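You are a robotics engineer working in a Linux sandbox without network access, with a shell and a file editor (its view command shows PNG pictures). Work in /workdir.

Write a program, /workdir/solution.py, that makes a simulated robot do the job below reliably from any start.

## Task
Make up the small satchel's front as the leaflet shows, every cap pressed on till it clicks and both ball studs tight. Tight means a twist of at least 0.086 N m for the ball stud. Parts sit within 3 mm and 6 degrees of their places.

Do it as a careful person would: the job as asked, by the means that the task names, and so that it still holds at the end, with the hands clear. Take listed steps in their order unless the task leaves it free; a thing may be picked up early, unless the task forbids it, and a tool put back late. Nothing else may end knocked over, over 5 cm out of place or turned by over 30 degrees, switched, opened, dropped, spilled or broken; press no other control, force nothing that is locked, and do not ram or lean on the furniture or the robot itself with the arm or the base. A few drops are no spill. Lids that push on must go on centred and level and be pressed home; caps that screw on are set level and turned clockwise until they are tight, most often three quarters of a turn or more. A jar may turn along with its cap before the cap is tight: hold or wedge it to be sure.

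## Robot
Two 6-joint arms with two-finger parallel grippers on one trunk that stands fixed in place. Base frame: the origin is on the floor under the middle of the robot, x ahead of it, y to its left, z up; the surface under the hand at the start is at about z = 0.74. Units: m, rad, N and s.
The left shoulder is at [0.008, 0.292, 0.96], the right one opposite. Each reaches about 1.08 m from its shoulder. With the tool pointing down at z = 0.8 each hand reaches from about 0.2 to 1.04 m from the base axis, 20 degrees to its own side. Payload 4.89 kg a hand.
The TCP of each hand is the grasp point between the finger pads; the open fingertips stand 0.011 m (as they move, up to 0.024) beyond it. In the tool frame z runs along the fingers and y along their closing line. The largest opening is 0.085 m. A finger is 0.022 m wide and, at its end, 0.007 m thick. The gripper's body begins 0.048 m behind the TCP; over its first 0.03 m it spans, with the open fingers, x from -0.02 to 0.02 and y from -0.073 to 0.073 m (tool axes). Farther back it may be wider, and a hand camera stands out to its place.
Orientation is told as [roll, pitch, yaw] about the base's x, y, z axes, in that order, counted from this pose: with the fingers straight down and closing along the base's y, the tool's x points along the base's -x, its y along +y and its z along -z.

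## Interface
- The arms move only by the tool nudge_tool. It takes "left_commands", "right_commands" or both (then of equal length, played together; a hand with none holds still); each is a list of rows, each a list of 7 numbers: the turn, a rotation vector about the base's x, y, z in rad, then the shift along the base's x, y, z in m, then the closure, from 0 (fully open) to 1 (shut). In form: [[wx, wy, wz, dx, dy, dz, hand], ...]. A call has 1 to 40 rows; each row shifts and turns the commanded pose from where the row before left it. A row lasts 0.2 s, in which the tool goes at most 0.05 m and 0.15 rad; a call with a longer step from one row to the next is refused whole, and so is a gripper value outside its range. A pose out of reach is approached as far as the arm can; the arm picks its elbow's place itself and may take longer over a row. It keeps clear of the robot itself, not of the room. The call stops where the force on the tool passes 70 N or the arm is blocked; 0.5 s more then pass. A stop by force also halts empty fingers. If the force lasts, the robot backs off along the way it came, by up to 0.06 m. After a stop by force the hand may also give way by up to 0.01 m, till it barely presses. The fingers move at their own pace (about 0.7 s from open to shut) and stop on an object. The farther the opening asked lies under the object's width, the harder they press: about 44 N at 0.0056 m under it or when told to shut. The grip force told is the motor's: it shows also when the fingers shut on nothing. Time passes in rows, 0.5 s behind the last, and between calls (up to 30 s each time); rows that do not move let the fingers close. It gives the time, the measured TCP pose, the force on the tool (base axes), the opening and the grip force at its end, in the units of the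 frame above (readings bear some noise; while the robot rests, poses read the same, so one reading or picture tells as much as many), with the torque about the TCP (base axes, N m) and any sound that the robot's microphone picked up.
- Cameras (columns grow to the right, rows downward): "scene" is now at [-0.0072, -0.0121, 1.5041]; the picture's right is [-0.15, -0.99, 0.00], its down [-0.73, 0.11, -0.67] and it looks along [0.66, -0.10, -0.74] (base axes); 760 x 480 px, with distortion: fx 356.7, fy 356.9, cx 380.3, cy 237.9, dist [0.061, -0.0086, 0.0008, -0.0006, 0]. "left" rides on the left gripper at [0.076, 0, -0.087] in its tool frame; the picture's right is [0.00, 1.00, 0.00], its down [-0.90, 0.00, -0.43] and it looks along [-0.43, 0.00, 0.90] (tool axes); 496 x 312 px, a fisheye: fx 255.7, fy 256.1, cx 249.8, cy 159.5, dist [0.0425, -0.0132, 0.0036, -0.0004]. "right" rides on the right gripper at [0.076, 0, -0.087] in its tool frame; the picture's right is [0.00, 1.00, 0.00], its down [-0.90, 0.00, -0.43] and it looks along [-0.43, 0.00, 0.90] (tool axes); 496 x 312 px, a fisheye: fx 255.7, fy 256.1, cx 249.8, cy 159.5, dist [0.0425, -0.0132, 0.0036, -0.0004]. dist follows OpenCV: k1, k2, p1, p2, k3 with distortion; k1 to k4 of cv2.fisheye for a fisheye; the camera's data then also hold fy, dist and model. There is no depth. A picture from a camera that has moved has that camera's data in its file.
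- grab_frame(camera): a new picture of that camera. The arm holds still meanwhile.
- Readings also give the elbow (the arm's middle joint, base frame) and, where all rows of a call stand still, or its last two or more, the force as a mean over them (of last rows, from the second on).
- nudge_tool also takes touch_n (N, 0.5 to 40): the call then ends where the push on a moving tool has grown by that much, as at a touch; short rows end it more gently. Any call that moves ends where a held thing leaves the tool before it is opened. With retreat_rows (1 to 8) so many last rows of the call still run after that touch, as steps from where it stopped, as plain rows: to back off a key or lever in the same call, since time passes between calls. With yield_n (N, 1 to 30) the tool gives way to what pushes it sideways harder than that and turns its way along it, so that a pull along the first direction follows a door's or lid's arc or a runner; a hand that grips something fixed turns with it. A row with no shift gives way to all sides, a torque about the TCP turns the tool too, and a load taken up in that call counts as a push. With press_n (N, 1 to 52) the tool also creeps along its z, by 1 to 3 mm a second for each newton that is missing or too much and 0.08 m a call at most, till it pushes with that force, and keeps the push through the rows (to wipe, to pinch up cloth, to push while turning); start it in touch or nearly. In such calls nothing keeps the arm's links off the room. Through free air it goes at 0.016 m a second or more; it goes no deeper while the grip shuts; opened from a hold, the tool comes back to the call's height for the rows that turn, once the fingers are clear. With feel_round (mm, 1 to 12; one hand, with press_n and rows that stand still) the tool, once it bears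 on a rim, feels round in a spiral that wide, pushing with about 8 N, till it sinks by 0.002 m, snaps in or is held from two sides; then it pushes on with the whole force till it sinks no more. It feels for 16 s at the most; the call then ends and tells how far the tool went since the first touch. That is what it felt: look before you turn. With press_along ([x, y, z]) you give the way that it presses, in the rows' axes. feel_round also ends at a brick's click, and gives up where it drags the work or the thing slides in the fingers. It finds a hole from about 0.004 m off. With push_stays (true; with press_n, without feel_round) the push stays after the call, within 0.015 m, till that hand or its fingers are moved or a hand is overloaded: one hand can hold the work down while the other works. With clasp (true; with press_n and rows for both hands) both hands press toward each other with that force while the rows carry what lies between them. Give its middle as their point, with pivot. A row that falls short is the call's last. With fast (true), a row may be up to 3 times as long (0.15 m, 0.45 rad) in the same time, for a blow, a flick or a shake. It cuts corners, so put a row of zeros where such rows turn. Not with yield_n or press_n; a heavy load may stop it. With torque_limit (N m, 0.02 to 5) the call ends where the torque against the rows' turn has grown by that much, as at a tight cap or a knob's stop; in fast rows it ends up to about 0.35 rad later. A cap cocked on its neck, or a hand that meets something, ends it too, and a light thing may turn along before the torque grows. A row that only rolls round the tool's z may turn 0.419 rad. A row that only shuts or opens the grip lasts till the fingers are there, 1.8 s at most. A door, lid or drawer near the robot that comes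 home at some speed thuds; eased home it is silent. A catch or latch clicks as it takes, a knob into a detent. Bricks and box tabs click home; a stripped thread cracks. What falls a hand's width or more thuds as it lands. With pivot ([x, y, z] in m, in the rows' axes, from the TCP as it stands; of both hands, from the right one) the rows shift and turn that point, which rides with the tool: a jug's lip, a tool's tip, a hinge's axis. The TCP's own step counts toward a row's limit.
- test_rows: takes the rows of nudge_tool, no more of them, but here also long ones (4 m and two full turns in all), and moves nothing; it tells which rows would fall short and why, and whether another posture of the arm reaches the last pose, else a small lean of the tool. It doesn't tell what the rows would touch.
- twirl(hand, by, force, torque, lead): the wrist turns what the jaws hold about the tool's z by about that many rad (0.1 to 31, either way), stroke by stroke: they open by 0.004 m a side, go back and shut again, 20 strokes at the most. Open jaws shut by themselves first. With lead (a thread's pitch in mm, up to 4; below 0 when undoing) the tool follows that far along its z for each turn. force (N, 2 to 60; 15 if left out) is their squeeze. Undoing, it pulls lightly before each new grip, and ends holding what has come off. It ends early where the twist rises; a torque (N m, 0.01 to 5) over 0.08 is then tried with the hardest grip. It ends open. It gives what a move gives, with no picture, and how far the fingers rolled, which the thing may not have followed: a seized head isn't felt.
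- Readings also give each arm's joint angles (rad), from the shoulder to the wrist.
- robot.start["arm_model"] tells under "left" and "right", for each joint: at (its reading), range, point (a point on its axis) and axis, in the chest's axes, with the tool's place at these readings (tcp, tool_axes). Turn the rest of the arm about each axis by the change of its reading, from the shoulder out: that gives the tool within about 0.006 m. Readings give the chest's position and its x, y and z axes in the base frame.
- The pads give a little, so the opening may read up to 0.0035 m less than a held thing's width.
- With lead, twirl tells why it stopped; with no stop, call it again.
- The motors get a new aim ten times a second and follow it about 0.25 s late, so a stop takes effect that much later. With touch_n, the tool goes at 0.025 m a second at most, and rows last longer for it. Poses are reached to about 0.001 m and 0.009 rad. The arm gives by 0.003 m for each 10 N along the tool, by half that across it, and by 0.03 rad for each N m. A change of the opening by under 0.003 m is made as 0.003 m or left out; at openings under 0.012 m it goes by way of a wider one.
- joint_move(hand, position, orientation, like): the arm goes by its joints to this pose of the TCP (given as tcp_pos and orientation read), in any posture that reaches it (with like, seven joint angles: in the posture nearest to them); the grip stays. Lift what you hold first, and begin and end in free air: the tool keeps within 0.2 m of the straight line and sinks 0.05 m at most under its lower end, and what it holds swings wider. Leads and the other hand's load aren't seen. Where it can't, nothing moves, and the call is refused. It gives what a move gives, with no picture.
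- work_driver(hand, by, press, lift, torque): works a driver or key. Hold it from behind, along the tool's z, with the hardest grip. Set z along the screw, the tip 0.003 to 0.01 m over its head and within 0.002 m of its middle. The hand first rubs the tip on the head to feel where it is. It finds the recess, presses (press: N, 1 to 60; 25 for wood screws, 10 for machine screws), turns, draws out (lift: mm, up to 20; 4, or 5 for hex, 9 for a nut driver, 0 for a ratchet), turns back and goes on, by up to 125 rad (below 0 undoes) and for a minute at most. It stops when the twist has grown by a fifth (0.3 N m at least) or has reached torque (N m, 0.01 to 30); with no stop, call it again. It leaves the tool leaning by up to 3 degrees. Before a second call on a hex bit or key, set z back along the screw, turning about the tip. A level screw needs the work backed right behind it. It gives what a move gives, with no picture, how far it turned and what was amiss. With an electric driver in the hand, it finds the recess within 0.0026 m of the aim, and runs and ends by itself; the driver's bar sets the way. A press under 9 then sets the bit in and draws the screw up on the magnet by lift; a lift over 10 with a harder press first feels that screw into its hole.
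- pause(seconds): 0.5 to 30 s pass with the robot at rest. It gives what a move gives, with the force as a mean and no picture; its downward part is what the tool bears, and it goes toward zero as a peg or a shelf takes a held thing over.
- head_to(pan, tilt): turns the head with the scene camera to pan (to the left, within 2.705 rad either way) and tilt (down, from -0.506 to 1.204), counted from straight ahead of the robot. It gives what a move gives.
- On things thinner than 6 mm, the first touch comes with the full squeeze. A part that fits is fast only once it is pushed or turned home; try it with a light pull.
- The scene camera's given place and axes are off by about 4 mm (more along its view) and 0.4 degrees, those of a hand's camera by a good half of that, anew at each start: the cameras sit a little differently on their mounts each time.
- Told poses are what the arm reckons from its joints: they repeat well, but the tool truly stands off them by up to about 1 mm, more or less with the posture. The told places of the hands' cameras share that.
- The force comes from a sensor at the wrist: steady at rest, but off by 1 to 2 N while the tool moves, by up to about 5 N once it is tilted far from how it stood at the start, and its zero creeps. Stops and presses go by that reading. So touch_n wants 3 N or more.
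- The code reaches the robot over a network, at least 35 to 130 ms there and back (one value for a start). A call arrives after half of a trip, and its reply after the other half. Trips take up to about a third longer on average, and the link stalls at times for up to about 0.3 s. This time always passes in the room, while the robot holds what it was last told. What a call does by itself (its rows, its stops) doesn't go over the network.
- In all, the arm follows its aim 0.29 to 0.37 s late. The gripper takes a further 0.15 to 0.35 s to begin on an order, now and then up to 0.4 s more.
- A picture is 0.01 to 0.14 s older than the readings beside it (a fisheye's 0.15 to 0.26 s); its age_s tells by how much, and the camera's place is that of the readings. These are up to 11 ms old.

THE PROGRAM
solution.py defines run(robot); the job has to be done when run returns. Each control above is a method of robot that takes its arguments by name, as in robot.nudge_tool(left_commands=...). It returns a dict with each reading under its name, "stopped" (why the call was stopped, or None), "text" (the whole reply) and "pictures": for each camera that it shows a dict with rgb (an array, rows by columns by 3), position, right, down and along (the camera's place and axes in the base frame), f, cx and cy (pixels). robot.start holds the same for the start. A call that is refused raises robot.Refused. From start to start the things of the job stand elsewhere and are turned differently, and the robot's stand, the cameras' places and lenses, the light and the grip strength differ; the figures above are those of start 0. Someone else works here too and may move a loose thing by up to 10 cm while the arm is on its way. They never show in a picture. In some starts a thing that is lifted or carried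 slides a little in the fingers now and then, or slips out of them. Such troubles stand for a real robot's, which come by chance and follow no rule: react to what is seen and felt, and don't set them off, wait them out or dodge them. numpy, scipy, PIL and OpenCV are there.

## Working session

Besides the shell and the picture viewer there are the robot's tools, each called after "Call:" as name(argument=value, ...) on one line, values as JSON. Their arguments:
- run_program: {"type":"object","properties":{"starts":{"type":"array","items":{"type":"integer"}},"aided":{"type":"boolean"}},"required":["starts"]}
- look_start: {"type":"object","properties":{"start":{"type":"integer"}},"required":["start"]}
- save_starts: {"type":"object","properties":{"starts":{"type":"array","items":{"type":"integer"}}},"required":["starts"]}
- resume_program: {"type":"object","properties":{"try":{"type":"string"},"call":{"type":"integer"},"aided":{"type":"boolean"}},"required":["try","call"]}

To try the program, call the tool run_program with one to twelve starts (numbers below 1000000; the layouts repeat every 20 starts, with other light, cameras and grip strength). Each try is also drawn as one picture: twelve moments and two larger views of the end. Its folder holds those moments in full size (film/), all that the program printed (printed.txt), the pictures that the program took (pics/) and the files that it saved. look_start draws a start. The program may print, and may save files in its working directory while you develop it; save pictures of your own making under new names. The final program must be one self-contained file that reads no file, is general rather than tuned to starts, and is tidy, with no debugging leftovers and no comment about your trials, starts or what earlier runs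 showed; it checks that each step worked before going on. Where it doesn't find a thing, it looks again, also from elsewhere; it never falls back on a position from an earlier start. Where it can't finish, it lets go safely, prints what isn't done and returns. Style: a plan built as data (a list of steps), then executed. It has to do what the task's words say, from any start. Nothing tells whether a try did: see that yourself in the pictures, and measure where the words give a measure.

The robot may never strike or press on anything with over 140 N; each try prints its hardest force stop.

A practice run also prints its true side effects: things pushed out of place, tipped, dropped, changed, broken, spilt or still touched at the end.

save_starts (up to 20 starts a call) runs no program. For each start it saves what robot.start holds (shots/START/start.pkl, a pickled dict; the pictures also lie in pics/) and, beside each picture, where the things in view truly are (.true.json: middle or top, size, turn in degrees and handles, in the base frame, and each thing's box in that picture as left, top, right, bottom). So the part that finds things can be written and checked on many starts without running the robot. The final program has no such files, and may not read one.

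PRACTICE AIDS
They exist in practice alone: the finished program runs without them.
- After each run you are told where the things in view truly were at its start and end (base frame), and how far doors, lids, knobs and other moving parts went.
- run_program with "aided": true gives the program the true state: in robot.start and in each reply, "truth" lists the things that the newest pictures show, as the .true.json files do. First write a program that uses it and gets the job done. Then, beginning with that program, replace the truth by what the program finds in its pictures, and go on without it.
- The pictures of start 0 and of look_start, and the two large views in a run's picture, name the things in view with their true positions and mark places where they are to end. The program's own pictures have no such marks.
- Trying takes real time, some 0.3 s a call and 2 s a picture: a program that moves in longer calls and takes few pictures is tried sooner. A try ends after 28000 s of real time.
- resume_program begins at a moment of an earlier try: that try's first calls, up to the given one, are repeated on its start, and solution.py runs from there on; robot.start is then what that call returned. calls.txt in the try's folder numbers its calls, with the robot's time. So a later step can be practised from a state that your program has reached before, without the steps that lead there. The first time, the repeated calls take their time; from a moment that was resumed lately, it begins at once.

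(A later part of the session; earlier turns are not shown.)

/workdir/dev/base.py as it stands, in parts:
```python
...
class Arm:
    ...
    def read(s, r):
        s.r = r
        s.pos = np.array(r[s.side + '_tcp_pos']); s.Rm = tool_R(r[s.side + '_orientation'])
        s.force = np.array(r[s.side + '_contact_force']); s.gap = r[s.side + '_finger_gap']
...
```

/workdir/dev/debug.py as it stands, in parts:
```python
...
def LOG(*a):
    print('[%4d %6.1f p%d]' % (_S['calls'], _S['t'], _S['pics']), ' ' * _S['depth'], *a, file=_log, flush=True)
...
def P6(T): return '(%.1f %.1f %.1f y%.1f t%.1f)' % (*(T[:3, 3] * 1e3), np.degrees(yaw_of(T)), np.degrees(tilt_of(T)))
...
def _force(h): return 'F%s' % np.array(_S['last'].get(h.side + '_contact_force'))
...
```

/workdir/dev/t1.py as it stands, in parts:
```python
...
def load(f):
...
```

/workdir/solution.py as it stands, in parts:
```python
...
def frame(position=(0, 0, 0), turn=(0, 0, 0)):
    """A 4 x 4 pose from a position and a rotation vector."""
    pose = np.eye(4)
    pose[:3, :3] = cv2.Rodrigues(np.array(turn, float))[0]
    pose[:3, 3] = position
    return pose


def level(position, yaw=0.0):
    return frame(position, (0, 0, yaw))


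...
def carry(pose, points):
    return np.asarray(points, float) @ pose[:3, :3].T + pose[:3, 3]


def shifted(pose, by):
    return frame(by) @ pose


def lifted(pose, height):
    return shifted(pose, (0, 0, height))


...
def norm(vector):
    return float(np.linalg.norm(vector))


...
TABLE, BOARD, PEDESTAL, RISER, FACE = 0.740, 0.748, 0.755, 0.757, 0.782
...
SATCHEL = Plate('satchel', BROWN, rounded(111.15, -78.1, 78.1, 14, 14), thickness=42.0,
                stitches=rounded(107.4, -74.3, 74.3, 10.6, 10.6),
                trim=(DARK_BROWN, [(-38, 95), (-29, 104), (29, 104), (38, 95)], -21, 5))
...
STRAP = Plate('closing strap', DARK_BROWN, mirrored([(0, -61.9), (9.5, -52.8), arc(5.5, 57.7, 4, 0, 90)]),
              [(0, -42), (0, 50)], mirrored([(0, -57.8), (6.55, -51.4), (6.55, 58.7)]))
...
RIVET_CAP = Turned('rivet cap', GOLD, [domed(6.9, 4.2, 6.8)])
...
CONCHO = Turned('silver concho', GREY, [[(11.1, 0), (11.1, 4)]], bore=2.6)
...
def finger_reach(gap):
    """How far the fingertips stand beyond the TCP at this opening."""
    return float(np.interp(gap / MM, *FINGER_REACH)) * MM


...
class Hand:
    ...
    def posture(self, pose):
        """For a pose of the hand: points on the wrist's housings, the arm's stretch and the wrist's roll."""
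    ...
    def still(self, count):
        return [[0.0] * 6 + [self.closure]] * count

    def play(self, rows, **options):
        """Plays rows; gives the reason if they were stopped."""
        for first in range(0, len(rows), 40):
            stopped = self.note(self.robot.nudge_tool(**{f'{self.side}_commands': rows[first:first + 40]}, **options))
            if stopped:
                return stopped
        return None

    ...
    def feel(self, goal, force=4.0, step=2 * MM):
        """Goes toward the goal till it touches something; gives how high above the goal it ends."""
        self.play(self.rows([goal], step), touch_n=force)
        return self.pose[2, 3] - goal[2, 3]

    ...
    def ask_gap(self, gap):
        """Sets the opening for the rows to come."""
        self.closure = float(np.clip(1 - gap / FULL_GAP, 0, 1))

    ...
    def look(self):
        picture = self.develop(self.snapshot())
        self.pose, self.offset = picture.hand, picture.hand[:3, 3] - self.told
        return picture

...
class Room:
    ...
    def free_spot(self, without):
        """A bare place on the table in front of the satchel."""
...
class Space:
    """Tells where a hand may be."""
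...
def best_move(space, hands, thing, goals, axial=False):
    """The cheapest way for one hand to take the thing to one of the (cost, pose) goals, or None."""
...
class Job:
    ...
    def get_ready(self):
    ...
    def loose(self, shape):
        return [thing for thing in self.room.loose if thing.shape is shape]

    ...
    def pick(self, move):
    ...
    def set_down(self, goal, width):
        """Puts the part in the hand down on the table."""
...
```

```bash
cd /workdir; cat dev/p8_*.py
```

```text
# ---------------------------------------------------------------- the job

LAY, PRESS, SCREW = 'lay', 'press', 'screw'


@dataclass(frozen=True)
class Step:
    shape: Shape
    place: tuple  # of the part's origin in the satchel's frame, in mm
    action: str

    @property
    def seat(self):
        return frame(np.array(self.place) * MM)

    def __str__(self):
        return f'{self.action} the {self.shape.name} at {self.place[:2]} mm'


# The leaflet's steps, in its order.
PLAN = [
    Step(FLAP, (0, 42.1, 4), LAY),
    Step(POCKET, (0, -40.1, 4), LAY),
    *[Step(RIVET_CAP, (x, -44.1, 4), PRESS) for x in (-89.2, 89.2)],
    Step(BADGE, (0, 44.5, 8), LAY),
    Step(NOSE_CAP, (0, 27, 8), PRESS),
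    *[Step(EYE_CAP, (x, 50, 8), PRESS) for x in (-15, 15)],
    *[Step(STRAP, (x, -2, 8), LAY) for x in (-54.1, 54.1)],
    *[Step(TAB, (x, 48.1, 8), LAY) for x in (-89.2, 89.2)],
    *[Step(RIVET_CAP, (x, 48.1, 8), PRESS) for x in (-89.2, -54.1, 54.1, 89.2)],
    *[Step(CONCHO, (x, -44.1, 8), LAY) for x in (-54.1, 54.1)],
    *[Step(STUD, (x, -44.1, 12), SCREW) for x in (-54.1, 54.1)],
]
PART_COUNTS = Counter(step.shape for step in PLAN)
TIGHTENING_TORQUE = 0.16


class Job:
    def __init__(self, robot):
        self.robot, self.room = robot, Room()
        self.hands = [Hand(robot, 'left'), Hand(robot, 'right')]  # the one at work comes first
        self.load = None  # the part in the hand at work, with its pose in the hand's frame
        self.last_place = None  # where a part was last seen or felt

    @property
    def hand(self):
        return self.hands[0]

    @property
    def wanted(self):
        return PART_COUNTS - Counter(shape for shape, _ in self.room.fitted)

    # ------------------------------------------------------------ getting about

    def parking(self, hand):
        return level((0.42, 0.42, 1.0) if hand.side == 'left' else (0.36, min(self.room.wall + 0.22, -0.35), 1.0))

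    def travel(self, goal):
        load = carry(self.load.pose, np.vstack(self.load.shape.blocks)[::3]) if self.load else np.zeros((0, 3))
        first, *corners, goal = way_to(Space(self.room), self.hand, goal, load)
        if first[2, 3] > self.hand.pose[2, 3] + 2 * MM:
            self.hand.move(first, step=0.02)
        self.hand.move(*corners)
        if corners[-1][2, 3] > goal[2, 3] + MM:
            self.hand.move(goal, step=0.02)

    def use(self, hand):
        if hand is not self.hand:
            self.travel(self.parking(self.hand))
            self.hands.reverse()

    def views_of(self, point, height, count, hands):
        """Poses for looking at a point, for the one of the hands that sees it best; that hand takes over."""
        space = Space(self.room)
        options = [(*viewpoints(space, hand, point, height, count), hand) for hand in hands]
        poses, _, hand = min(options, key=lambda option: option[1] + 0.5 * (option[2] is not self.hand)
                             + 2 * norm(point - option[2].base))
        if poses:
            self.use(hand)
        return poses[::-1] if yaw_of(self.hand.pose) > 0 else poses

    def pictures_of(self, point, height, count):
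        pictures = []
        for pose in self.views_of(point, height, count, [self.hand] if self.load else self.hands):
            if not self.load:
                self.hand.ask_gap(FULL_GAP)
            self.travel(pose)
            pictures.append(self.hand.look())
        return pictures

    # ------------------------------------------------------------ finding things

    def scene(self):
        data = self.robot.grab_frame(camera='scene')['pictures']['scene']
        return Picture(data, white_balance([data['rgb']]))

    def get_ready(self):
        room = self.room
        room.wall = find_wall(Picture(self.robot.start['pictures']['scene']))
        for hand in self.hands:
            hand.move(self.parking(hand))
        scene = self.scene()
        room.overview = TopView([scene], (0.68, 0), (0.38, 0.72), 3 * MM)
        room.satchel = self.find_satchel(room.overview)
        room.leaflet = find_leaflet(scene, room.satchel[:3, 3])
        for hand in list(self.hands):
            self.calibrate(hand)
            board = find_board(room.overview, room.satchel, hand.outward)
            view = self.view_of(room.satchel[:3, 3] + (0, 0.29 * hand.outward, -0.034) if board is None else board.mean(0))
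            room.boards += [board for board in [find_board(view, room.satchel, hand.outward)] if board is not None]
            room.leaflet = fit(LEAFLET, room.leaflet, view.pictures, [8, 8, 0, 0, 0, 15], (8, 5, 3, 2)).pose
            room.note_parts(view, self.wanted)
        room.note_stands()

    def find_satchel(self, view):
        found = view.find(SATCHEL, [TABLE], lambda places, floor: True, 2)
        if not found or found[0].score < 0.1:
            raise Trouble('the satchel is not to be seen')
        return lifted(found[0].pose, FACE - found[0].pose[2, 3])

    def calibrate(self, hand):
        snapshots = []
        for pose in self.views_of(self.room.satchel[:3, 3], 0.10, 3, [hand]):
            self.travel(pose)
            snapshots.append(hand.snapshot())
        hand.gains = white_balance([data['rgb'] for data in snapshots])
        pictures = [hand.develop(data) for data in snapshots]
        result = hand.calibrate(pictures, self.find_satchel(TopView(pictures, self.room.satchel[:3, 3], 0.2)))
        self.room.satchel = result.pose

    def view_of(self, point):
        return TopView(self.pictures_of(point, 0.17, 3), point, 0.21)

    def survey(self, point):
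        """Looks over the table around a point."""
        view = self.view_of(point)
        if view.pictures:
            self.room.note_parts(view, self.wanted)

    def inspect(self, thing):
        """Looks closely at how a small part lies."""
        pictures = self.pictures_of(thing.middle, 0.075, 3)
        if pictures:
            self.room.note_parts(TopView(pictures, thing.middle, 0.06), {thing.shape: self.wanted[thing.shape]})

    def loose(self, shape):
        return [thing for thing in self.room.loose if thing.shape is shape]

    def search(self, shape):
        """Looks ever farther from the last known place, till a part of this shape is found."""
        start = self.room.satchel[:3, 3] if self.last_place is None else self.last_place
        places = sorted(lattice((0.42, self.room.wall + 0.14, BOARD), (0.82, 0.45, BOARD), 0.24),
                        key=lambda place: norm(place - start))
        for place in [np.r_[start[:2], BOARD], *places]:
            self.survey(place)
            if self.loose(shape):
                return
        raise GiveUp(f'no {shape.name} is to be found')

    # ------------------------------------------------------------ handling a part

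    def pick(self, move):
        hand, thing, grasp, shape = move.hand, move.thing, move.grasp, move.thing.shape
        self.use(hand)
        self.last_place = thing.middle
        hand.ask_gap(grasp.width + OPENING)
        high = lifted(thing.pose @ grasp.pose, 0.07)
        self.travel(high if Space(self.room).cost(hand, high, grasp.width) < np.inf else lifted(high, -0.035))
        pictures = [hand.look()]
        hand.move(lifted(thing.pose @ grasp.pose, 0.02), step=0.02)
        pictures.append(hand.look())
        seen = judged(shape, thing.pose, pictures, [3, 3, 0.7, 0, 0, 0 if is_round(shape, thing.pose) else 40],
                      (9, 7, 5, 3.5, 2.5, 1.5, 1.5))
        self.room.loose.remove(thing)
        if min(seen.score, judged(shape, seen.pose, pictures[1:], [0] * 6, [1.5]).score) < LEAST_SCORE:
            raise Trouble(f'the {shape.name} is not where it was')
        goal = seen.pose @ grasp.pose
        hand.move(lifted(goal, 0.012), step=0.02)
        hand.settle(lifted(goal, 0.012), 0.8 * MM, 0.012)
        if hand.feel(goal) > 1.8 * MM and hand.feel(goal, 6) > 1.8 * MM:
            self.room.doubtful += [carry(hand.pose, lattice(*box, 1)) * (1, 1, 0) + UP * (hand.pose[2, 3] - 0.02)
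                                   for box in hand_boxes(hand.gap)[[1, 4]]]
            raise Trouble(f'something is in the way beside the {shape.name}')
        hand.set_gap(grasp.width - (6 if isinstance(shape, Turned) else 4.5) * MM)
        if not hand.holds or not -3.5 * MM < hand.gap - grasp.width < 1.5 * MM:
            hand.set_gap(grasp.width + OPENING)
            raise Trouble(f'the fingers did not close on the {shape.name} as they should')
        self.load = Thing(shape, inverse(hand.pose) @ seen.pose)
        hand.move(lifted(hand.pose, 0.014), step=0.007)

    def check_load(self):
        """Looks how the part sits in the fingers; gives the picture, with the part as a screen."""
        hand, load = self.hand, self.load
        picture = hand.look()
        spread = [2, 2, 0.4, 10, 10, 20] if isinstance(load.shape, Plate) else [2, 2, 0.3, 0, 0, 0]
        seen = judged(load.shape, hand.pose @ load.pose, [picture], spread)
        if not hand.holds or seen.score < 0.15:
            raise Trouble(f'the {load.shape.name} is not in the fingers as it was')
        load.pose = inverse(hand.pose) @ seen.pose
        picture.screens.append((seen.pose, load.shape.box + [[-MM], [MM]]))
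        return picture

    def check_satchel(self, picture):
        """Renews the satchel's pose from a picture; tells whether it is where it was."""
        result = fit(SATCHEL, self.room.satchel, [picture], [2, 2, 0.3, 0, 0, 10], (5, 3, 2, 1.5))
        if result.share > 0.3:
            self.room.satchel = lifted(result.pose, FACE - result.pose[2, 3])
        return result.share > 0.3

    def refind_satchel(self):
        self.travel(self.parking(self.hand))
        rough = self.find_satchel(TopView([self.scene()], self.room.satchel[:3, 3], 0.3, 3 * MM))
        self.room.satchel = rough
        pictures = self.pictures_of(rough[:3, 3], 0.13, 2)
        self.room.satchel = fit(SATCHEL, rough, pictures, [8, 8, 0, 0, 0, 40], (14, 10, 7, 4, 2.5, 1.5)).pose

    def let_go(self, width):
        self.hand.set_gap(width + RELEASE)
        self.load = None
        self.hand.move(lifted(self.hand.pose, 0.03), step=0.015)

    def set_down(self, goal, width):
        """Puts the part in the hand down on the table."""
        hand, load = self.hand, self.load
        self.travel(lifted(goal, 0.02) @ inverse(load.pose))
        self.check_load()
        hand.feel(lifted(goal, -MM) @ inverse(load.pose))
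        self.last_place = goal[:3, 3]
        self.let_go(width)
        self.room.loose.append(Thing(load.shape, goal, 0.5))

    def put_on(self, step, seat):
        """Lowers the part in the hand over its posts, to its seat in the satchel's frame."""
        hand, room = self.hand, self.room
        hover, slack = {LAY: (0.020, 3.5 * MM), PRESS: (0.011, 4 * MM), SCREW: (0.013, 7 * MM)}[step.action]
        for _ in range(6):
            start = lifted(room.satchel @ seat, hover) @ inverse(self.load.pose)
            if norm(difference(start, hand.pose)[:2]) > 0.01:
                self.travel(start)
            else:
                hand.move(start, step=0.01)
            self.last_place = start[:3, 3]
            if not self.check_satchel(self.check_load()):
                self.refind_satchel()
                continue
            goal = room.satchel @ seat @ inverse(self.load.pose)
            error = difference(lifted(goal, hover), hand.pose)
            if norm(error[:2]) > 2.5 * MM or norm(error[3:]) > 0.04:
                continue
            hand.settle(lifted(goal, hover))
            if any(hand.feel(lifted(goal, -MM), force) < slack + MM for force in (4, 7)):
                return goal
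        raise Trouble(f'the {step.shape.name} does not go over its posts')

    def push(self, force):
        self.hand.feel(lifted(self.hand.pose, -0.014), force, 1.2 * MM)

    def press_home(self, step):
        """Presses a cap that sits on its post with the shut fingertips."""
        hand, space = self.hand, Space(self.room)
        top = carry(self.room.satchel @ step.seat, UP * (step.shape.height + finger_reach(0)))
        pose = min((level(top, yaw) for yaw in YAWS), key=lambda pose: space.cost(hand, lifted(pose, 2 * MM), 0))
        hand.ask_gap(0)
        self.travel(lifted(pose, 0.012))
        hand.settle(lifted(pose, 0.012))
        hand.feel(pose)
        self.push(22)
        hand.ask_gap(0.03)
        hand.move(lifted(pose, 0.025), step=0.015)

    def screw_tight(self, step):
        """Turns the stud under the hand till two tries in a row meet the tightening torque."""
        hand = self.hand
        if self.load:
            hand.play([[0, 0, -0.2, 0, 0, 0, hand.closure]] * 8, press_n=5)
            hand.set_gap(2 * STUD.radius + 8 * MM)
            self.load = None
        met = 0
        for _ in range(9):
            axis = (self.room.satchel @ step.seat)[:3, 3]
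            pose = level((*axis[:2], max(hand.pose[2, 3], axis[2] + finger_reach(0.016) + 1.5 * MM)), 0.5)
            hand.move(pose)
            hand.settle(pose)
            stopped = hand.note(self.robot.twirl(hand=hand.side, by=12, force=20, torque=TIGHTENING_TORQUE, lead=0.8))
            hand.ask_gap(2 * STUD.radius + 8 * MM)
            met = met + 1 if stopped and 'twist' in stopped else 0
            if met == 2:
                break
        self.let_go(2 * STUD.radius + 4 * MM)
        if met < 2:
            raise Trouble('the ball stud does not get tight')

    def confirm(self, step):
        """Looks whether the part lies on its seat."""
        picture = self.hand.look()
        self.check_satchel(picture)
        seat = self.room.satchel @ step.seat
        spread = [2, 2, 1, 15, 15, 40] if isinstance(step.shape, Plate) else [2, 2, 1, 0, 0, 0]
        seen = judged(step.shape, seat, [picture], spread)
        error = difference(seen.pose, seat)
        if seen.score < LEAST_SCORE or norm(error[:3]) > 3 * MM or norm(error[3:]) > 0.1:
            raise Trouble(f'the {step.shape.name} is not seen on its seat')

    # ------------------------------------------------------------ doing a step

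    def choose(self, step):
        if not self.loose(step.shape):
            self.search(step.shape)
        moves = [next_move(self.room, self.hands, thing, step.seat) for thing in self.loose(step.shape)]
        if not any(moves):
            raise GiveUp(f'no {step.shape.name} lies where a hand can take it')
        return min((move for move in moves if move), key=lambda move: move.cost)

    def attempt(self, step):
        """Moves a part once; tells whether that finished the step."""
        move = self.choose(step)
        if step.shape is STUD:
            self.inspect(move.thing)
            move = self.choose(step)
        self.pick(move)
        if not move.final:
            self.set_down(move.goal, move.grasp.width)
            return False
        self.hand.heard_snap = False
        self.put_on(step, inverse(self.room.satchel) @ move.goal)
        if step.action == SCREW:
            self.screw_tight(step)
        else:
            if step.action == PRESS and tilt_of(move.grasp.pose) < 0.25:
                self.push(15)
            self.let_go(move.grasp.width)
        if step.action == PRESS and not self.hand.heard_snap:
            self.press_home(step)
            if not self.hand.heard_snap:
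                raise Trouble(f'the {step.shape.name} did not click')
        self.confirm(step)
        return True

    def recover(self):
        """Frees the hand, and looks again where the trouble was."""
        hand = self.hand
        hand.play(hand.rows([lifted(hand.pose, 0.03)], 0.015))
        if self.load and hand.holds:
            spot = self.room.free_spot(None)
            now = hand.pose @ self.load.pose
            goal = shifted(now, np.r_[spot[:2] - now[:2, 3], TABLE - floor_of(Thing(self.load.shape, now))])
            self.travel(lifted(goal, 0.02) @ inverse(self.load.pose))
            hand.feel(lifted(goal, -0.006) @ inverse(self.load.pose))
            self.let_go(hand.gap)
        if self.load or norm(hand.pose[:2, 3] - self.last_place[:2]) > 0.1:
            self.last_place = hand.pose[:3, 3]
        self.load = None
        self.survey(np.r_[self.last_place[:2], BOARD])

    def do(self, step):
        for _ in range(10):
            try:
                if self.attempt(step):
                    self.room.fitted.append((step.shape, step.seat))
                    return
            except Trouble as trouble:
                print(f'{trouble}; looking again')
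                self.recover()
        raise GiveUp(f'could not {step}')

    def clear_hands(self):
        self.travel(self.parking(self.hand))


class GiveUp(Exception):
    """The job can't be finished."""


def run(robot):
    job, steps = Job(robot), list(PLAN)
    try:
        job.get_ready()
        while steps:
            job.do(steps[0])
            steps.pop(0)
    except (GiveUp, Trouble, robot.Refused) as reason:
        print(f'Stopped: {reason}. Not done: ' + '; '.join(map(str, steps)))
    job.clear_hands()
```

```bash
cd /workdir; cat dev/debug.py dev/lib.py dev/ed.py dev/t4.py dev/t7.py; ls runs; nproc; free -g
```

```text
# ================================================================ DEV ONLY
import pickle, time, traceback, io, os
np.set_printoptions(precision=2, suppress=True, linewidth=220)
RESUME = None
_log = open('log.txt', 'w'); _S = dict(calls=0, t=0.0, pics=0, depth=0, shots=[])
def LOG(*a):
    print('[%4d %6.1f p%d]' % (_S['calls'], _S['t'], _S['pics']), ' ' * _S['depth'], *a, file=_log, flush=True)
_SHAPES = {s.name: s for s in (*PART_COUNTS, SATCHEL, LEAFLET)}
class _Spy:
    def __init__(self, robot):
        self._r = robot; self.start = robot.start; self.Refused = robot.Refused
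    def __getattr__(self, name):
        f = getattr(self._r, name)
        def call(**k):
            r = f(**k); _S['calls'] += 1; _S['t'] = r.get('time', _S['t'])
            if name == 'grab_frame':
                _S['pics'] += 1
            if 'truth' in r: _S['truth'] = r['truth']
            heard = [l for l in r.get('text', '').splitlines() if l.startswith('heard')]
            st = r.get('stopped')
            if heard or (st and 'as much as was asked' not in st) or name == 'twirl':
                LOG('   >', name, heard, (st or '')[:150], {q: r[q] for q in ('fingers rolled', 'strokes') if q in r})
            _S['last'] = r if name != 'grab_frame' else _S.get('last')
            return r
        return call
def _pack(o, memo):
    if isinstance(o, Shape): return ('#shape', o.name)
    if isinstance(o, _Spy): return ('#robot',)
    if isinstance(o, (list, tuple)): return type(o)(_pack(x, memo) for x in o)
    if type(o).__name__ in globals() and hasattr(o, '__dict__') and type(o).__module__ == Job.__module__:
        return ('#obj', type(o).__name__, {k: _pack(v, memo) for k, v in o.__dict__.items()})
    return o
def _unpack(o, robot):
    if isinstance(o, tuple) and o and isinstance(o[0], str) and o[0].startswith('#'):
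        if o[0] == '#shape': return _SHAPES[o[1]]
        if o[0] == '#robot': return robot
        r = object.__new__(globals()[o[1]]); r.__dict__.update({k: _unpack(v, robot) for k, v in o[2].items()}); return r
    if isinstance(o, (list, tuple)): return type(o)(_unpack(x, robot) for x in o)
    return o
def _dump(o, name): pickle.dump(_pack(o, {}), open(name, 'wb'))
def _load(name, robot=None): return _unpack(pickle.load(open(name, 'rb')), robot)
def P6(T): return '(%.1f %.1f %.1f y%.1f t%.1f)' % (*(T[:3, 3] * 1e3), np.degrees(yaw_of(T)), np.degrees(tilt_of(T)))
def _show(x):
    if isinstance(x, np.ndarray): return P6(x) if x.shape == (4, 4) else str(x * 1e3) if x.size <= 6 else 'arr'
    if isinstance(x, Thing): return '%s%s s%.2f' % (x.shape.name, P6(x.pose), x.score)
    if isinstance(x, Move): return 'Move %s %s c%.1f hand%s -> %s %s' % (x.hand.side, _show(x.thing), x.cost, P6(x.thing.pose @ x.grasp.pose), P6(x.goal @ x.grasp.pose), 'final' if x.final else 'STAGE')
    if isinstance(x, Hand): return x.side
    if isinstance(x, Fit): return 'Fit%s sh%.2f' % (P6(x.pose), x.share)
    if isinstance(x, Shape): return x.name
    if isinstance(x, (float, np.floating)): return '%.4g' % x
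    if isinstance(x, (Step, str, bool, int, np.bool_)) or x is None: return str(x)
    return type(x).__name__
def _trace(cls, name, after=None, before=True):
    f = getattr(cls, name, None)
    if f is None: return
    def g(self, *a, **k):
        if before: LOG(name, *map(_show, a))
        _S['depth'] += 1
        try: r = f(self, *a, **k)
        except Exception as e:
            _S['depth'] -= 1; LOG('!!', name, type(e).__name__, e); raise
        _S['depth'] -= 1
        if after: LOG('=' + name, after(self, r, *a))
        return r
    setattr(cls, name, g)
def _force(h): return 'F%s' % np.array(_S['last'].get(h.side + '_contact_force'))
for _n in ('pick', 'put_on', 'set_down', 'press_home', 'screw_tight', 'confirm', 'recover', 'search', 'refind_satchel', 'fasten'): _trace(Job, _n)
_trace(Job, 'choose', lambda s, r, *a: _show(r), False)
_trace(Job, 'calibrate', lambda s, r, h: '%s mount %s rise %.1f sat %s' % (h.side, difference(h.mount, CAMERA_MOUNT) * 1e3, h.rise * 1e3, P6(s.room.satchel)), False)
_trace(Job, 'check_load', lambda s, r: 'gap %.1f grip %.0f load %s' % (s.hand.gap * 1e3, s.hand.grip, P6(s.load.pose)), False)
_trace(Job, 'check_satchel', lambda s, r, *a: '%s %s' % (r, P6(s.room.satchel)), False)
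_trace(Room, 'note_parts', lambda s, r, v, w, *a: '\n' + '\n'.join('          ' + _show(t) for t in s.loose if v.covers(t.middle)), False)
_trace(Hand, 'feel', lambda s, r, g, *a: '%.1f xy %s %s %s' % (r * 1e3, (s.pose[:2, 3] - g[:2, 3]) * 1e3, _force(s), a), False)
_trace(Hand, 'set_gap', lambda s, r, g: 'asked %.1f gap %.1f grip %.0f %s' % (g * 1e3, s.gap * 1e3, s.grip, _force(s)), False)
_judged = judged
def judged(shape, pose, pictures, *a, **k):
    import sys
    r = _judged(shape, pose, pictures, *a, **k)
    who = sys._getframe(1).f_code.co_name
    if who not in ('best_reading', '<genexpr>', '<listcomp>'):
        LOG('judged in', who, _show(r), 'col %.2f' % colour_match(shape, r.pose, pictures), 'd', difference(r.pose, pose) * 1e3)
    return r
_develop = Hand.develop
def _develop2(self, data):
    p = _develop(self, data)
    _S['shots'].append(dict(n=_S['pics'], call=_S['calls'], side=self.side, data=data, gains=self.gains, pose=p.pose, hand=p.hand, gap=self.gap, truth=_S.get('truth')))
    return p
Hand.develop = _develop2
_do = Job.do
def _do2(self, step):
    k = PLAN.index(step); LOG('======', k, step, 'cpu %.0f' % time.process_time())
    ov = self.room.overview; ov.cache = {}
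    self.room.overview = None; _dump(self, 'job%02d.pkl' % k); self.room.overview = ov
    if not os.path.exists('overview.pkl'): _dump(ov, 'overview.pkl')
    return _do(self, step)
Job.do = _do2
_run = run
def run(robot):
    spy = _Spy(robot); t0 = time.time()
    try:
        if RESUME:
            folder, k = RESUME
            def ready(self):
                self.__dict__.update(_load('%s/job%02d.pkl' % (folder, k), spy).__dict__); self.room.overview = _load(folder + '/overview.pkl')
            Job.get_ready = ready
            Job.do = lambda self, step: _do2(self, step) if PLAN.index(step) >= k else None
        _run(spy)
    except Exception:
        LOG(traceback.format_exc()); print(traceback.format_exc()[-600:])
    finally:
        LOG('END cpu %.0f real %.0f' % (time.process_time(), time.time() - t0))
        pickle.dump(_S['shots'], open('shots.pkl', 'wb'))
import pickle, glob, os, sys, json, time
for _f in sorted(glob.glob('/workdir/dev/p[0-9]_*.py')):
    exec(compile(open(_f).read(), _f, 'exec'))
np.set_printoptions(precision=2, suppress=True, linewidth=200)
def overlay(pic, items, scale=3, box=None):
    im = cv2.resize((np.clip(pic.rgb[:, :, ::-1],0,1) * 255).astype(np.uint8), None, fx=scale, fy=scale, interpolation=cv2.INTER_CUBIC)
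    allp = []
    for shape, T in items:
        pts, n, found, off, w = match_edges(pic, shape, inverse(pic.pose) @ T, 1.5)
        for (u, v), o, ww in zip(pic.project(carry(T, pts)), off, w):
            c = (0, 255, 0) if ww > 0.4 and abs(o) < 0.7 else (255, 0, 255)
            cv2.circle(im, (int(round((u + .5) * scale - .5)), int(round((v + .5) * scale - .5))), 0 if scale < 5 else 1, c, -1)
            allp.append((u, v))
    if box is not None:
        cu, cv_ = (np.mean(allp, 0) if len(box) == 2 else box[2:]) if (allp or len(box) > 2) else (248, 156)
        im = cv2.getRectSubPix(im, (box[0] * scale, box[1] * scale), (float(int(cu * scale)) + .5, float(int(cv_ * scale)) + .5))
    return im
def grid(ims, cols):
    h = max(i.shape[0] for i in ims); w = max(i.shape[1] for i in ims)
    ims = [cv2.copyMakeBorder(i, 0, h - i.shape[0], 0, w - i.shape[1], cv2.BORDER_CONSTANT) for i in ims]
    while len(ims) % cols: ims.append(np.zeros_like(ims[0]))
    return np.vstack([np.hstack(ims[i:i + cols]) for i in range(0, len(ims), cols)])
def shots(run):
    S=pickle.load(open(glob.glob('/workdir/runs/%s*/shots.pkl'%run)[0],'rb')); out={}
    for s in S:
        p=Picture(s['data'],s['gains']); p.pose=s['pose']; p.hand=s['hand']; p.screens=[(p.hand,b) for b in hand_boxes(s['gap'])]; p.info=s; out[s['n']]=p
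    return out
def raw(p,scale=2): return cv2.resize(p.info['data']['rgb'][:,:,::-1],None,fx=scale,fy=scale,interpolation=cv2.INTER_CUBIC)
_d=open('/workdir/dev/debug.py').read()
class _Spy: pass
_SHAPES = {s.name: s for s in (*PART_COUNTS, SATCHEL, LEAFLET)}
exec(_d[_d.index('def _pack'):_d.index('def _trace')])
def job_at(run,k):
    f=glob.glob('/workdir/runs/%s*/'%run)[0]; j=_load(f+'job%02d.pkl'%k); j.room.overview=_load(f+'overview.pkl'); return j
def sub(f,a,b):
    import glob
    f=glob.glob('/workdir/dev/%s*.py'%f)[0]; s=open(f).read(); assert s.count(a)==1,(f,a,s.count(a)); open(f,'w').write(s.replace(a,b))
def between(f,a,b,new):
    import glob
    f=glob.glob('/workdir/dev/%s*.py'%f)[0]; s=open(f).read(); i=s.index(a); j=s.index(b,i) if b else len(s); open(f,'w').write(s[:i]+new+s[j:])
exec(open('/workdir/dev/lib.py').read())
class R: pass
def offline(f):
    D=pickle.load(open(f+'/survey.pkl','rb')); T=D['truth']; T=T['things'] if isinstance(T,dict) else T
    r=R(); r.start=pickle.load(open('shots/%d/start.pkl'%(int(f[-2:])%20),'rb')); job=Job(r); room=job.room
    scene=Picture(D['scene'],white_balance([D['scene']['rgb']])); room.wall=find_wall(Picture(r.start['pictures']['scene']))
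    room.overview=TopView([scene],(0.68,0),(0.38,0.72),3*MM); room.satchel=job.find_satchel(room.overview); room.leaflet=find_leaflet(scene,room.satchel[:3,3])
    print(f,'wall %.3f'%room.wall,'rough',[find_board(room.overview,room.satchel,s).mean(0)[:2]*1e3 for s in (1,-1)])
    for h in job.hands:
        h.gap=0.085; vs=D['views'][h.side+'_satchel']; h.gains=white_balance([v['data']['rgb'] for v in vs]); P=[h.develop(v['data']) for v in vs]
        room.satchel=h.calibrate(P,job.find_satchel(TopView(P,room.satchel[:3,3],0.2))).pose
        P=[h.develop(v['data']) for v in D['views'][h.side+'_board']]
        view=TopView(P,P[0].hand[:3,3]+(0.01,0,0),0.21); t0=time.time(); room.boards.append(find_board(view,room.satchel,h.outward)); print(room.boards[-1].mean(0)[:2]*1e3,end='')
        room.leaflet=fit(LEAFLET,room.leaflet,P,[8,8,0,0,0,15],(8,5,3,2)).pose; room.note_parts(view,job.wanted); print('  %s %.1fs'%(h.side,time.time()-t0),len(room.loose),end='')
    room.note_stands(); print(' missing',{k.name:v for k,v in (PART_COUNTS-Counter(t.shape for t in room.loose)).items()})
    def rep(shapes):
      for s in shapes:
        print('    %s:'%s.name[:6],' '.join('%.2f/%.0f%s@%.0f'%(t.score,min([norm(t.middle-x['centre']) for x in T if x['name']==s.name]+[.099])*1e3,'L' if tilt_of(t.pose)>1 else '',floor_of(t)*1e3-700) for t in job.loose(s)),end='')
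      print()
    rep([FLAP,POCKET,BADGE,TAB,STRAP,STUD]); rep([RIVET_CAP,EYE_CAP,NOSE_CAP,CONCHO])
    P=[h.develop(v['data']) for v in D['views']['right_studs']]
    room.note_parts(TopView(P,np.mean([t.middle for t in job.loose(STUD)],0),0.08),{STUD:2}); rep([STUD])
    room.overview.pictures=[scene]
    return job
if __name__=='__main__':
  for f in sys.argv[1:]:
    job=offline(f); room=job.room
    H=room.heights(); [H.paint(b*(1,1,0)+(0,0,0.752)) for b in room.doubtful]; H.paint(pedestal_at(room.free_spot(None)))
    im=cv2.applyColorMap((np.clip((H.cells-0.74)/0.07,0,1)**0.6*255).astype(np.uint8),cv2.COLORMAP_TURBO)[350:1100,250:1450][::-1,::-1]
    cv2.imwrite('pics/map%s.png'%f[-2:],im)
    pickle.dump(dict(wall=room.wall,leaflet=room.leaflet,satchel=room.satchel,boards=room.boards,stands=room.stands,doubtful=room.doubtful,loose=[(t.shape.name,t.pose,t.score) for t in room.loose]),open('dev/room%s.pkl'%f[-2:],'wb'))
# offline planner test
exec(open('/workdir/dev/lib.py').read())
SH={s.name:s for s in PART_COUNTS}
class R: pass
class View:
    counts=np.array([252,480]); cell=3*MM; corner=np.array([0.68,0])-cell*(counts-1)/2
    def places(self,c): return self.corner+self.cell*np.asarray(c)
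    def coloured(self,c,h): return (self.places(np.moveaxis(np.indices(self.counts),0,-1))[...,0]>0.38).astype(float)
def make(n):
    D=pickle.load(open('dev/room%d.pkl'%n,'rb'))
    r=R(); r.start=pickle.load(open('shots/%d/start.pkl'%(n%20),'rb')); job=Job(r); room=job.room
    for k in ('wall','leaflet','satchel','boards','stands','doubtful'): setattr(room,k,D[k])
    room.loose=[Thing(SH[a],b,c) for a,b,c in D['loose']]; room.overview=View()
    return job
if __name__=='__main__':
  for n in map(int,sys.argv[1:]):
    job=make(n); room=job.room; out=[]; t00=time.time()
    for step in PLAN:
        for k in range(4):
            t0=time.time()
            try: m=job.choose(step)
            except GiveUp as e: out.append('FAIL %s'%step.shape.name); break
            room.loose.remove(m.thing); P=m.thing.pose@m.grasp.pose; G=m.goal@m.grasp.pose
            out.append('%s%s %s c%.1f t%.0f y%.0f>%.0f%s'%(step.shape.name.split()[0][:4],'L' if tilt_of(m.thing.pose)>1 else '',m.hand.side[0],m.cost,np.degrees(tilt_of(P)),np.degrees(yaw_of(P)),np.degrees(yaw_of(G)),'' if m.final else ' STAGE(t%.0f)'%np.degrees(tilt_of(G))))
            if m.hand is not job.hand: job.hands.reverse()
            if m.final: break
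            room.loose.append(Thing(step.shape,m.goal,0.5))
        room.fitted.append((step.shape,step.seat))
    print(n,'%.0fs'%(time.time()-t00),' | '.join(out),flush=True)
002_start2
003_start0
004_start0
005_start0
006_start0
007_start0
008_start3
009_start3
010_start3
011_start3
012_start3
013_start3
014_start3
015_start20
015_start21
015_start22
015_start23
015_start24
015_start25
015_start26
015_start27
015_start28
015_start29
016_start31
016_start33
016_start36
016_start37
016_start39
017_start44
018_start44
019_start40
019_start41
019_start42
019_start43
019_start44
019_start45
2
               total        used        free      shared  buff/cache   available
Mem:               3           0           3           0           0           3
Swap:              0           0           0
```

```bash
cd /workdir; for s in 40 41 42 43 44 45; do echo "== $s"; grep -n -B4 -A3 "held thing" runs/019_start$s/log.txt | cut -c1-230 | head -40; done; sed -n 1,200p runs/019_start45/log.txt | cut -c1-200 | sed -n 28,75p
```

```text
== 40
== 41
278-[ 309  567.8 p73]   judged in pick rivet cap(648.1 -425.4 755.0 y0.0 t0.0) s0.71 col 0.95 d [ 0. -0.  0.  0.  0.  0.]
279-[ 311  571.5 p73]   =feel 0.1 xy [ 0.15 -0.09] F[ 0.  -0.7  0.6] ()
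280-[ 312  573.1 p73]   =set_gap asked 7.8 gap 13.7 grip 30 F[-0.2 -0.5  0.6]
281-[ 313  574.8 p73]  put_on press the rivet cap at (54.1, 48.1) mm (54.1 48.1 8.0 y-120.0 t0.0)
282:[ 315  579.1 p73]      > nudge_tool [] stopped in row 9 (right hand): the held thing left the tool; the commanded pose is now the measured one {}
283:[ 315  579.1 p73]  !! put_on Trouble the right arm was stopped in row 9 (right hand): the held thing left the tool; the commanded pose is now the measured one
284-[ 315  579.1 p73]  recover
285-[ 322  588.5 p76]   =note_parts 
286-
== 42
45-[  49  133.5 p19]   judged in pick pocket panel(578.5 181.6 761.3 y-78.7 t0.0) s0.64 col 1.00 d [ 0.  0. -0. -0. -0. -0.]
46-[  51  137.0 p19]   =feel 0.2 xy [0.51 0.18] F[0.4 0.  0. ] ()
47-[  52  138.6 p19]   =set_gap asked 49.7 gap 54.0 grip 17 F[ 0.1 -0.4  0.5]
48-[  53  140.2 p19]  put_on lay the pocket panel at (0, -40.1) mm (-0.0 -40.1 4.0 y0.0 t0.0)
49:[  55  144.6 p19]      > nudge_tool [] stopped in row 10 (right hand): the held thing left the tool; the commanded pose is now the measured one {}
50:[  55  144.6 p19]  !! put_on Trouble the right arm was stopped in row 10 (right hand): the held thing left the tool; the commanded pose is now the measured one
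51-[  55  144.6 p19]  recover
52-[  62  153.6 p22]   =note_parts 
53-          closing strap(630.1 -240.5 761.0 y-89.5 t0.0) s0.64
== 43
169-[ 203  350.6 p47]   judged in pick closing strap(618.7 -252.9 761.0 y-114.8 t0.0) s0.57 col 0.81 d [-0. -0. -0. -0.  0.  0.]
170-[ 205  353.9 p47]   =feel -0.5 xy [ 0.41 -0.07] F[-0.4 -0.1  0.3] ()
171-[ 206  355.6 p47]   =set_gap asked 14.5 gap 18.9 grip 23 F[-0.4 -0.2  0.4]
172-[ 207  357.0 p47]  put_on lay the closing strap at (-54.1, -2) mm (-54.1 -2.0 8.0 y0.0 t0.0)
173:[ 209  359.9 p47]      > nudge_tool [] stopped in row 5 (right hand): the held thing left the tool; the commanded pose is now the measured one {}
174:[ 209  359.9 p47]  !! put_on Trouble the right arm was stopped in row 5 (right hand): the held thing left the tool; the commanded pose is now the measured one
175-[ 209  359.9 p47]  recover
176-[ 216  368.3 p50]   =note_parts 
177-
== 44
378-[ 482 1286.0 p100]    judged in check_load ball stud(576.9 -86.5 806.6 y-4.7 t0.2) s0.40 col 1.00 d [-0.1   0.03  0.02 -0.    0.   -0.  ]
379-[ 482 1286.0 p100]   =check_load gap 16.8 grip 21 load (0.0 0.0 -26.7 y-0.1 t0.3)
380-[ 482 1286.0 p100]   =check_satchel False (616.5 -144.8 782.0 y-94.7 t0.0)
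381-[ 482 1286.0 p100]   refind_satchel
382:[ 483 1289.5 p100]       > nudge_tool ['heard: thud, thud'] stopped in row 12 (right hand): the held thing left the tool; the commanded pose is now the measured one {}
383:[ 483 1289.5 p100]   !! refind_satchel Trouble the right arm was stopped in row 12 (right hand): the held thing left the tool; the commanded pose is now the measured one
384:[ 483 1289.5 p100]  !! put_on Trouble the right arm was stopped in row 12 (right hand): the held thing left the tool; the commanded pose is now the measured one
385-[ 483 1289.5 p100]  recover
386-[ 490 1299.0 p103]   =note_parts 
387-
== 45
[  33  103.6 p15]   judged in pick flap panel(682.6 246.8 761.7 y-83.8 t0.0) s0.74 col 1.00 d [ 0.05  0.66  0.71  0.   -0.   -0.4 ]
[  33  103.6 p15]   judged in pick flap panel(682.6 246.8 761.7 y-83.8 t0.0) s0.75 col 1.00 d [ 0. -0.  0.  0. -0. -0.]
[  35  107.0 p15]   =feel -0.0 xy [-0.54 -0.25] F[ 0.4 -0.3  0. ] ()
[  36  109.5 p15]   =set_gap asked 51.7 gap 56.0 grip 21 F[ 0.4 -0.2 -0.1]
[  37  111.0 p15]  put_on lay the flap panel at (0, 42.1) mm (-0.0 42.1 4.0 y-0.0 t0.0)
[  41  116.2 p16]    judged in check_load flap panel(664.8 -37.1 806.2 y-92.1 t0.1) s0.69 col 1.00 d [-0.69 -0.63  0.08  3.54  3.63 -3.15]
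[  41  116.2 p16]   =check_load gap 56.0 grip 22 load (0.5 -0.1 -15.2 y0.1 t0.2)
[  41  116.2 p16]   =check_satchel True (621.2 -36.1 782.0 y-91.9 t0.0)
[  47  126.1 p16]   =feel 2.0 xy [-0.14 -0.21] F[1.1 0.1 0. ] (4,)
[  48  127.7 p16]  =set_gap asked 62.2 gap 62.3 grip 0 F[ 1.3  0.2 -0.5]
[  49  129.2 p16]  confirm lay the flap panel at (0, 42.1) mm
[  50  129.2 p17]   =check_satchel True (621.0 -36.3 782.0 y-92.1 t0.0)
[  50  129.2 p17]   judged in confirm flap panel(662.8 -37.4 786.5 y-92.1 t0.5) s0.71 col 0.99 d [-0.3   0.36  0.5   0.5  -8.14 -0.71]
[  50  129.2 p17]  ====== 1 lay the pocket panel at (0, -40.1) mm cpu 60
[  50  129.2 p17]  =choose Move left pocket panel(592.9 236.4 761.0 y-83.7 t0.0) s0.60 c0.6 hand(592.9 236.4 776.6 y-83.7 t0.0) -> (580.9 -34.8 801.6 y-92.1 t0.0) final
[  50  129.2 p17]  pick Move left pocket panel(592.9 236.4 761.0 y-83.7 t0.0) s0.60 c0.6 hand(592.9 236.4 776.6 y-83.7 t0.0) -> (580.9 -34.8 801.6 y-92.1 t0.0) final
[  54  133.6 p19]   judged in pick pocket panel(593.2 236.6 761.4 y-83.8 t0.0) s0.61 col 1.00 d [ 0.26  0.15  0.38  0.    0.   -1.64]
[  54  133.6 p19]   judged in pick pocket panel(593.2 236.6 761.4 y-83.8 t0.0) s0.60 col 1.00 d [-0. -0.  0.  0. -0.  0.]
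[  57  138.4 p19]   =feel 0.1 xy [-0.42 -0.33] F[ 1.   0.1 -0.3] ()
[  58  140.8 p19]   =set_gap asked 49.7 gap 54.0 grip 20 F[ 0.9  0.1 -0.1]
[  59  142.3 p19]  put_on lay the pocket panel at (0, -40.1) mm (-0.0 -40.1 4.0 y0.0 t0.0)
[  63  147.3 p20]    judged in check_load pocket panel(580.9 -34.3 806.2 y-92.0 t0.1) s0.75 col 1.00 d [-0.33  0.1   0.19  0.74  0.23  0.21]
[  63  147.3 p20]   =check_load gap 54.0 grip 21 load (-0.3 0.0 -15.6 y-0.3 t0.3)
[  63  147.3 p20]   =check_satchel True (621.4 -36.1 782.0 y-91.9 t0.0)
[  69  157.0 p20]   =feel 2.4 xy [ 0.24 -0.54] F[ 0.  -0.8 -0.4] (4,)
[  70  158.5 p20]  =set_gap asked 60.2 gap 60.0 grip 0 F[-0.1 -0.6 -0.9]
[  71  160.1 p20]  confirm lay the pocket panel at (0, -40.1) mm
[  72  160.1 p21]   =check_satchel True (621.5 -36.0 782.0 y-92.0 t0.0)
[  72  160.1 p21]   judged in confirm pocket panel(581.8 -35.3 786.7 y-91.9 t0.3) s0.73 col 0.99 d [ 0.39 -0.65  0.68  4.14 -4.08  1.05]
[  72  160.1 p21]  ====== 2 press the rivet cap at (-89.2, -44.1) mm cpu 61
[  72  160.1 p21]  =choose Move right rivet cap(665.4 -364.4 755.0 y-0.0 t0.0) s0.58 c0.8 hand(665.4 -364.4 780.3 y90.0 t0.0) -> (580.4 54.7 811.3 y-2.0 t0.0) final
[  72  160.1 p21]  pick Move right rivet cap(665.4 -364.4 755.0 y-0.0 t0.0) s0.58 c0.8 hand(665.4 -364.4 780.3 y90.0 t0.0) -> (580.4 54.7 811.3 y-2.0 t0.0) final
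[  77  171.2 p23]   judged in pick rivet cap(665.5 -364.6 754.8 y-0.0 t0.0) s0.66 col 1.00 d [ 0.07 -0.2  -0.16  0.   -0.   -0.  ]
[  77  171.2 p23]   judged in pick rivet cap(665.5 -364.6 754.8 y-0.0 t0.0) s0.72 col 1.00 d [-0.  0.  0. -0. -0. -0.]
[  79  174.6 p23]   =feel 0.1 xy [0.21 0.47] F[0.2 0.3 0. ] ()
[  80  176.9 p23]   =set_gap asked 7.8 gap 13.7 grip 22 F[ 0.   0.3 -0.1]
[  81  178.4 p23]  put_on press the rivet cap at (-89.2, -44.1) mm (-89.2 -44.1 4.0 y-0.0 t0.0)
[  85  184.5 p24]    judged in check_load rivet cap(580.9 54.7 796.6 y-91.9 t0.4) s0.69 col 1.00 d [ 0.54 -0.18  0.02 -0.   -0.   -0.  ]
[  85  184.5 p24]   =check_load gap 13.7 grip 21 load (0.0 0.1 -25.4 y-90.0 t0.2)
[  85  184.5 p24]   =check_satchel True (622.8 -35.2 782.0 y-91.8 t0.0)
[  88  189.5 p24]   =feel 2.1 xy [0.62 0.25] F[-0.2  0.   1.1] (4,)
[  89  191.4 p24]      > nudge_tool ['heard: snap'] stopped in row 7 (right hand): the force on the tool changed by as much as was asked; the commanded pose now lies on the row's line, as far along as
[  89  191.4 p24]  =feel 12.2 xy [-0.4  0. ] F[0.1 0.4 1. ] (15, 0.0012)
[  90  193.0 p24]  =set_gap asked 19.8 gap 19.9 grip 0 F[-0.2  0.1  0.6]
[  91  194.5 p24]  confirm press the rivet cap at (-89.2, -44.1) mm
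[  92  194.5 p25]   =check_satchel True (623.0 -35.0 782.0 y-91.8 t0.0)
[  92  194.5 p25]   judged in confirm rivet cap(581.6 55.6 786.4 y-91.8 t0.0) s0.59 col 1.00 d [-0.18 -0.05  0.4   0.   -0.    0.  ]
[  92  194.5 p25]  ====== 3 press the rivet cap at (89.2, -44.1) mm cpu 64
```

```bash
cd /workdir; ls runs/019_start45 | head -50; head -60 runs/019_start45/calls.txt | cut -c1-200; cat runs/019_start45/printed.txt
```

```text
calls.txt
film
film.png
job00.pkl
job01.pkl
job02.pkl
job03.pkl
job04.pkl
job05.pkl
job06.pkl
job07.pkl
job08.pkl
job09.pkl
job10.pkl
job11.pkl
job12.pkl
job13.pkl
job14.pkl
job15.pkl
job16.pkl
job17.pkl
job18.pkl
job19.pkl
log.txt
overview.pkl
pics
printed.txt
shots.pkl
solution.py
1 3.5 s nudge_tool
2 5.0 s nudge_tool
3 5.1 s grab_frame
4 10.7 s nudge_tool
5 10.8 s grab_frame
6 13.4 s nudge_tool
7 13.5 s grab_frame
8 15.9 s nudge_tool
9 16.0 s grab_frame
10 21.2 s nudge_tool
11 21.2 s grab_frame
12 23.9 s nudge_tool
13 23.9 s grab_frame
14 26.8 s nudge_tool
15 26.9 s grab_frame
16 48.6 s nudge_tool
17 51.8 s nudge_tool
18 51.8 s grab_frame
19 54.2 s nudge_tool
20 54.2 s grab_frame
21 56.6 s nudge_tool
22 56.7 s grab_frame
23 63.1 s nudge_tool
24 63.2 s grab_frame
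25 65.7 s nudge_tool
26 65.8 s grab_frame
27 68.2 s nudge_tool
28 68.2 s grab_frame
29 98.8 s nudge_tool
30 102.0 s nudge_tool
31 102.1 s grab_frame
32 103.6 s nudge_tool
33 103.7 s grab_frame
34 105.0 s nudge_tool
35 107.0 s nudge_tool
36 109.5 s nudge_tool
37 111.0 s nudge_tool
38 112.6 s nudge_tool
39 115.1 s nudge_tool
40 116.2 s nudge_tool
41 116.3 s grab_frame
42 117.8 s nudge_tool
43 119.1 s nudge_tool
44 120.4 s nudge_tool
45 121.7 s nudge_tool
46 123.0 s nudge_tool
47 126.1 s nudge_tool
48 127.7 s nudge_tool
49 129.2 s nudge_tool
50 129.2 s grab_frame
51 132.0 s nudge_tool
52 132.1 s grab_frame
53 133.6 s nudge_tool
54 133.7 s grab_frame
55 135.0 s nudge_tool
56 136.3 s nudge_tool
57 138.4 s nudge_tool
58 140.8 s nudge_tool
59 142.3 s nudge_tool
60 143.9 s nudge_tool
```

```bash
cd /workdir; cp -r dev old/dev_before_redesign 2>/dev/null; cat > dev/x6.py <<'EOF'

def _exp(robot):
    job = Job(robot); job.get_ready(); room = job.room
    spot = room.free_spot(None); LOG('spot', spot)
    def tr(name):
        job.hand.look()
        T = _S['truth']; T = T['things'] if isinstance(T, dict) else T
        return [np.array(t['centre']) * 1e3 for t in T if t['name'] == name and norm(np.array(t['centre']) - spot) < 0.15]
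    # reach of leaned poses
    hand = job.hand
    for hand in job.hands:
        for lean in (-45, 45, 70, 90):
            line = []
            for yaw in range(-150, 151, 30):
                goal = level(spot + (0, 0, 0.05 if lean < 80 else 0.1), np.radians(yaw)) @ frame(turn=(0, np.radians(lean), 0))
                rows = hand.rows([lifted(goal, 0.06), goal], 0.05, 0.15)
                r = robot.test_rows(**{hand.side + '_commands': rows[:40]})
                hs, st, roll = hand.posture(goal)
                LOG(hand.side, lean, yaw, len(rows), 'stretch %.2f roll %.2f low %.0f' % (st, roll, (hs[:, 2].min() - TABLE) * 1e3), r['text'][:260].replace('\n', ' | '), [k for k in r if k != 'text'] if yaw == 0 and lean == 45 else '')
    for k, shape in enumerate((STRAP, RIVET_CAP, CONCHO)):
        thing = job.loose(shape)[0]
        here = spot + (0, 0.04 * (k - 1), 0)
        goals = [(0, level(here, -np.pi / 2 + y) @ shape.rests[0]) for y in (0, np.pi)]
        move = best_move(Space(room, thing), job.hands, thing, goals)
        job.pick(move); job.set_down(move.goal, move.grasp.width); hand = job.hand
        LOG('before', tr(shape.name))
        for force, way in ((4, (0.04, 0, 0)), (8, (0, 0.03, 0))):
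            at = np.array(min(tr(shape.name), key=lambda c: norm(c - here * 1e3))) / 1e3
            pose = level((at[0], at[1], TABLE + shape.height + finger_reach(0)), 0)
            hand.ask_gap(0); hand.move(lifted(pose, 0.01)); hand.move(lifted(pose, 0.008)); hand.feel(lifted(pose, -0.003))
            st = hand.play(hand.still(3) + hand.rows([shifted(hand.pose, way)], 0.005), press_n=force)
            LOG('dragged', st, _force(hand), P6(hand.pose), _S['last']['text'][:300].replace('\n', ' | '))
            hand.move(lifted(hand.pose, 0.03), step=0.01)
            LOG('after', force, way, at * 1e3, tr(shape.name))
        room.loose[-1].pose[:2, 3] = hand.pose[:2, 3]
        if shape is STRAP:
            spot = spot + (-0.05, 0, 0)
_run = _exp
EOF
cat dev/p[0-9]_*.py dev/debug.py dev/x6.py > solution.py; python3 - <<'EOF'
exec(open('/workdir/dev/lib.py').read())
for n in (20,21,22,23,24,25,26,27,28,29,31,33,36,37,39):
    D=pickle.load(open('dev/room%d.pkl'%n,'rb')); S=carry(D['satchel'],SATCHEL.blocks[0])[:,:2]
    g=[]
    for b in D['boards']:
        g.append(-max(cv2.pointPolygonTest(b[:,:2].astype(np.float32),(float(p[0]),float(p[1])),True) for p in S)*1e3)
    print(n,P6(D['satchel']),np.round(g))
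EOF
```

```text
20 (699.2 -137.0 782.0 y-87.4 t0.0) [42. 63.]
21 (662.2 -34.8 782.0 y168.4 t0.0) [27. 78.]
22 (666.3 -88.3 782.0 y-0.3 t0.0) [74. 53.]
23 (664.7 -37.7 782.0 y-87.6 t0.0) [30. 60.]
24 (616.5 -144.6 782.0 y-94.7 t0.0) [55. 41.]
25 (621.5 -34.1 782.0 y-92.0 t0.0) [46. 89.]
26 (619.3 -141.6 782.0 y-99.1 t0.0) [60. 36.]
27 (703.9 -36.8 782.0 y-90.0 t0.0) [24. 87.]
28 (578.5 -61.0 782.0 y-89.9 t0.0) [46. 38.]
29 (657.4 -36.5 782.0 y-92.9 t0.0) [56. 81.]
31 (728.1 -45.8 782.0 y-96.3 t0.0) [40. 46.]
33 (761.9 -53.9 782.0 y1.6 t0.0) [82. 46.]
36 (720.0 -151.7 782.0 y-93.7 t0.0) [31. 66.]
37 (790.4 -53.4 782.0 y-88.3 t0.0) [58. 65.]
39 (740.5 -50.2 782.0 y-82.5 t0.0) [71. 39.]
```

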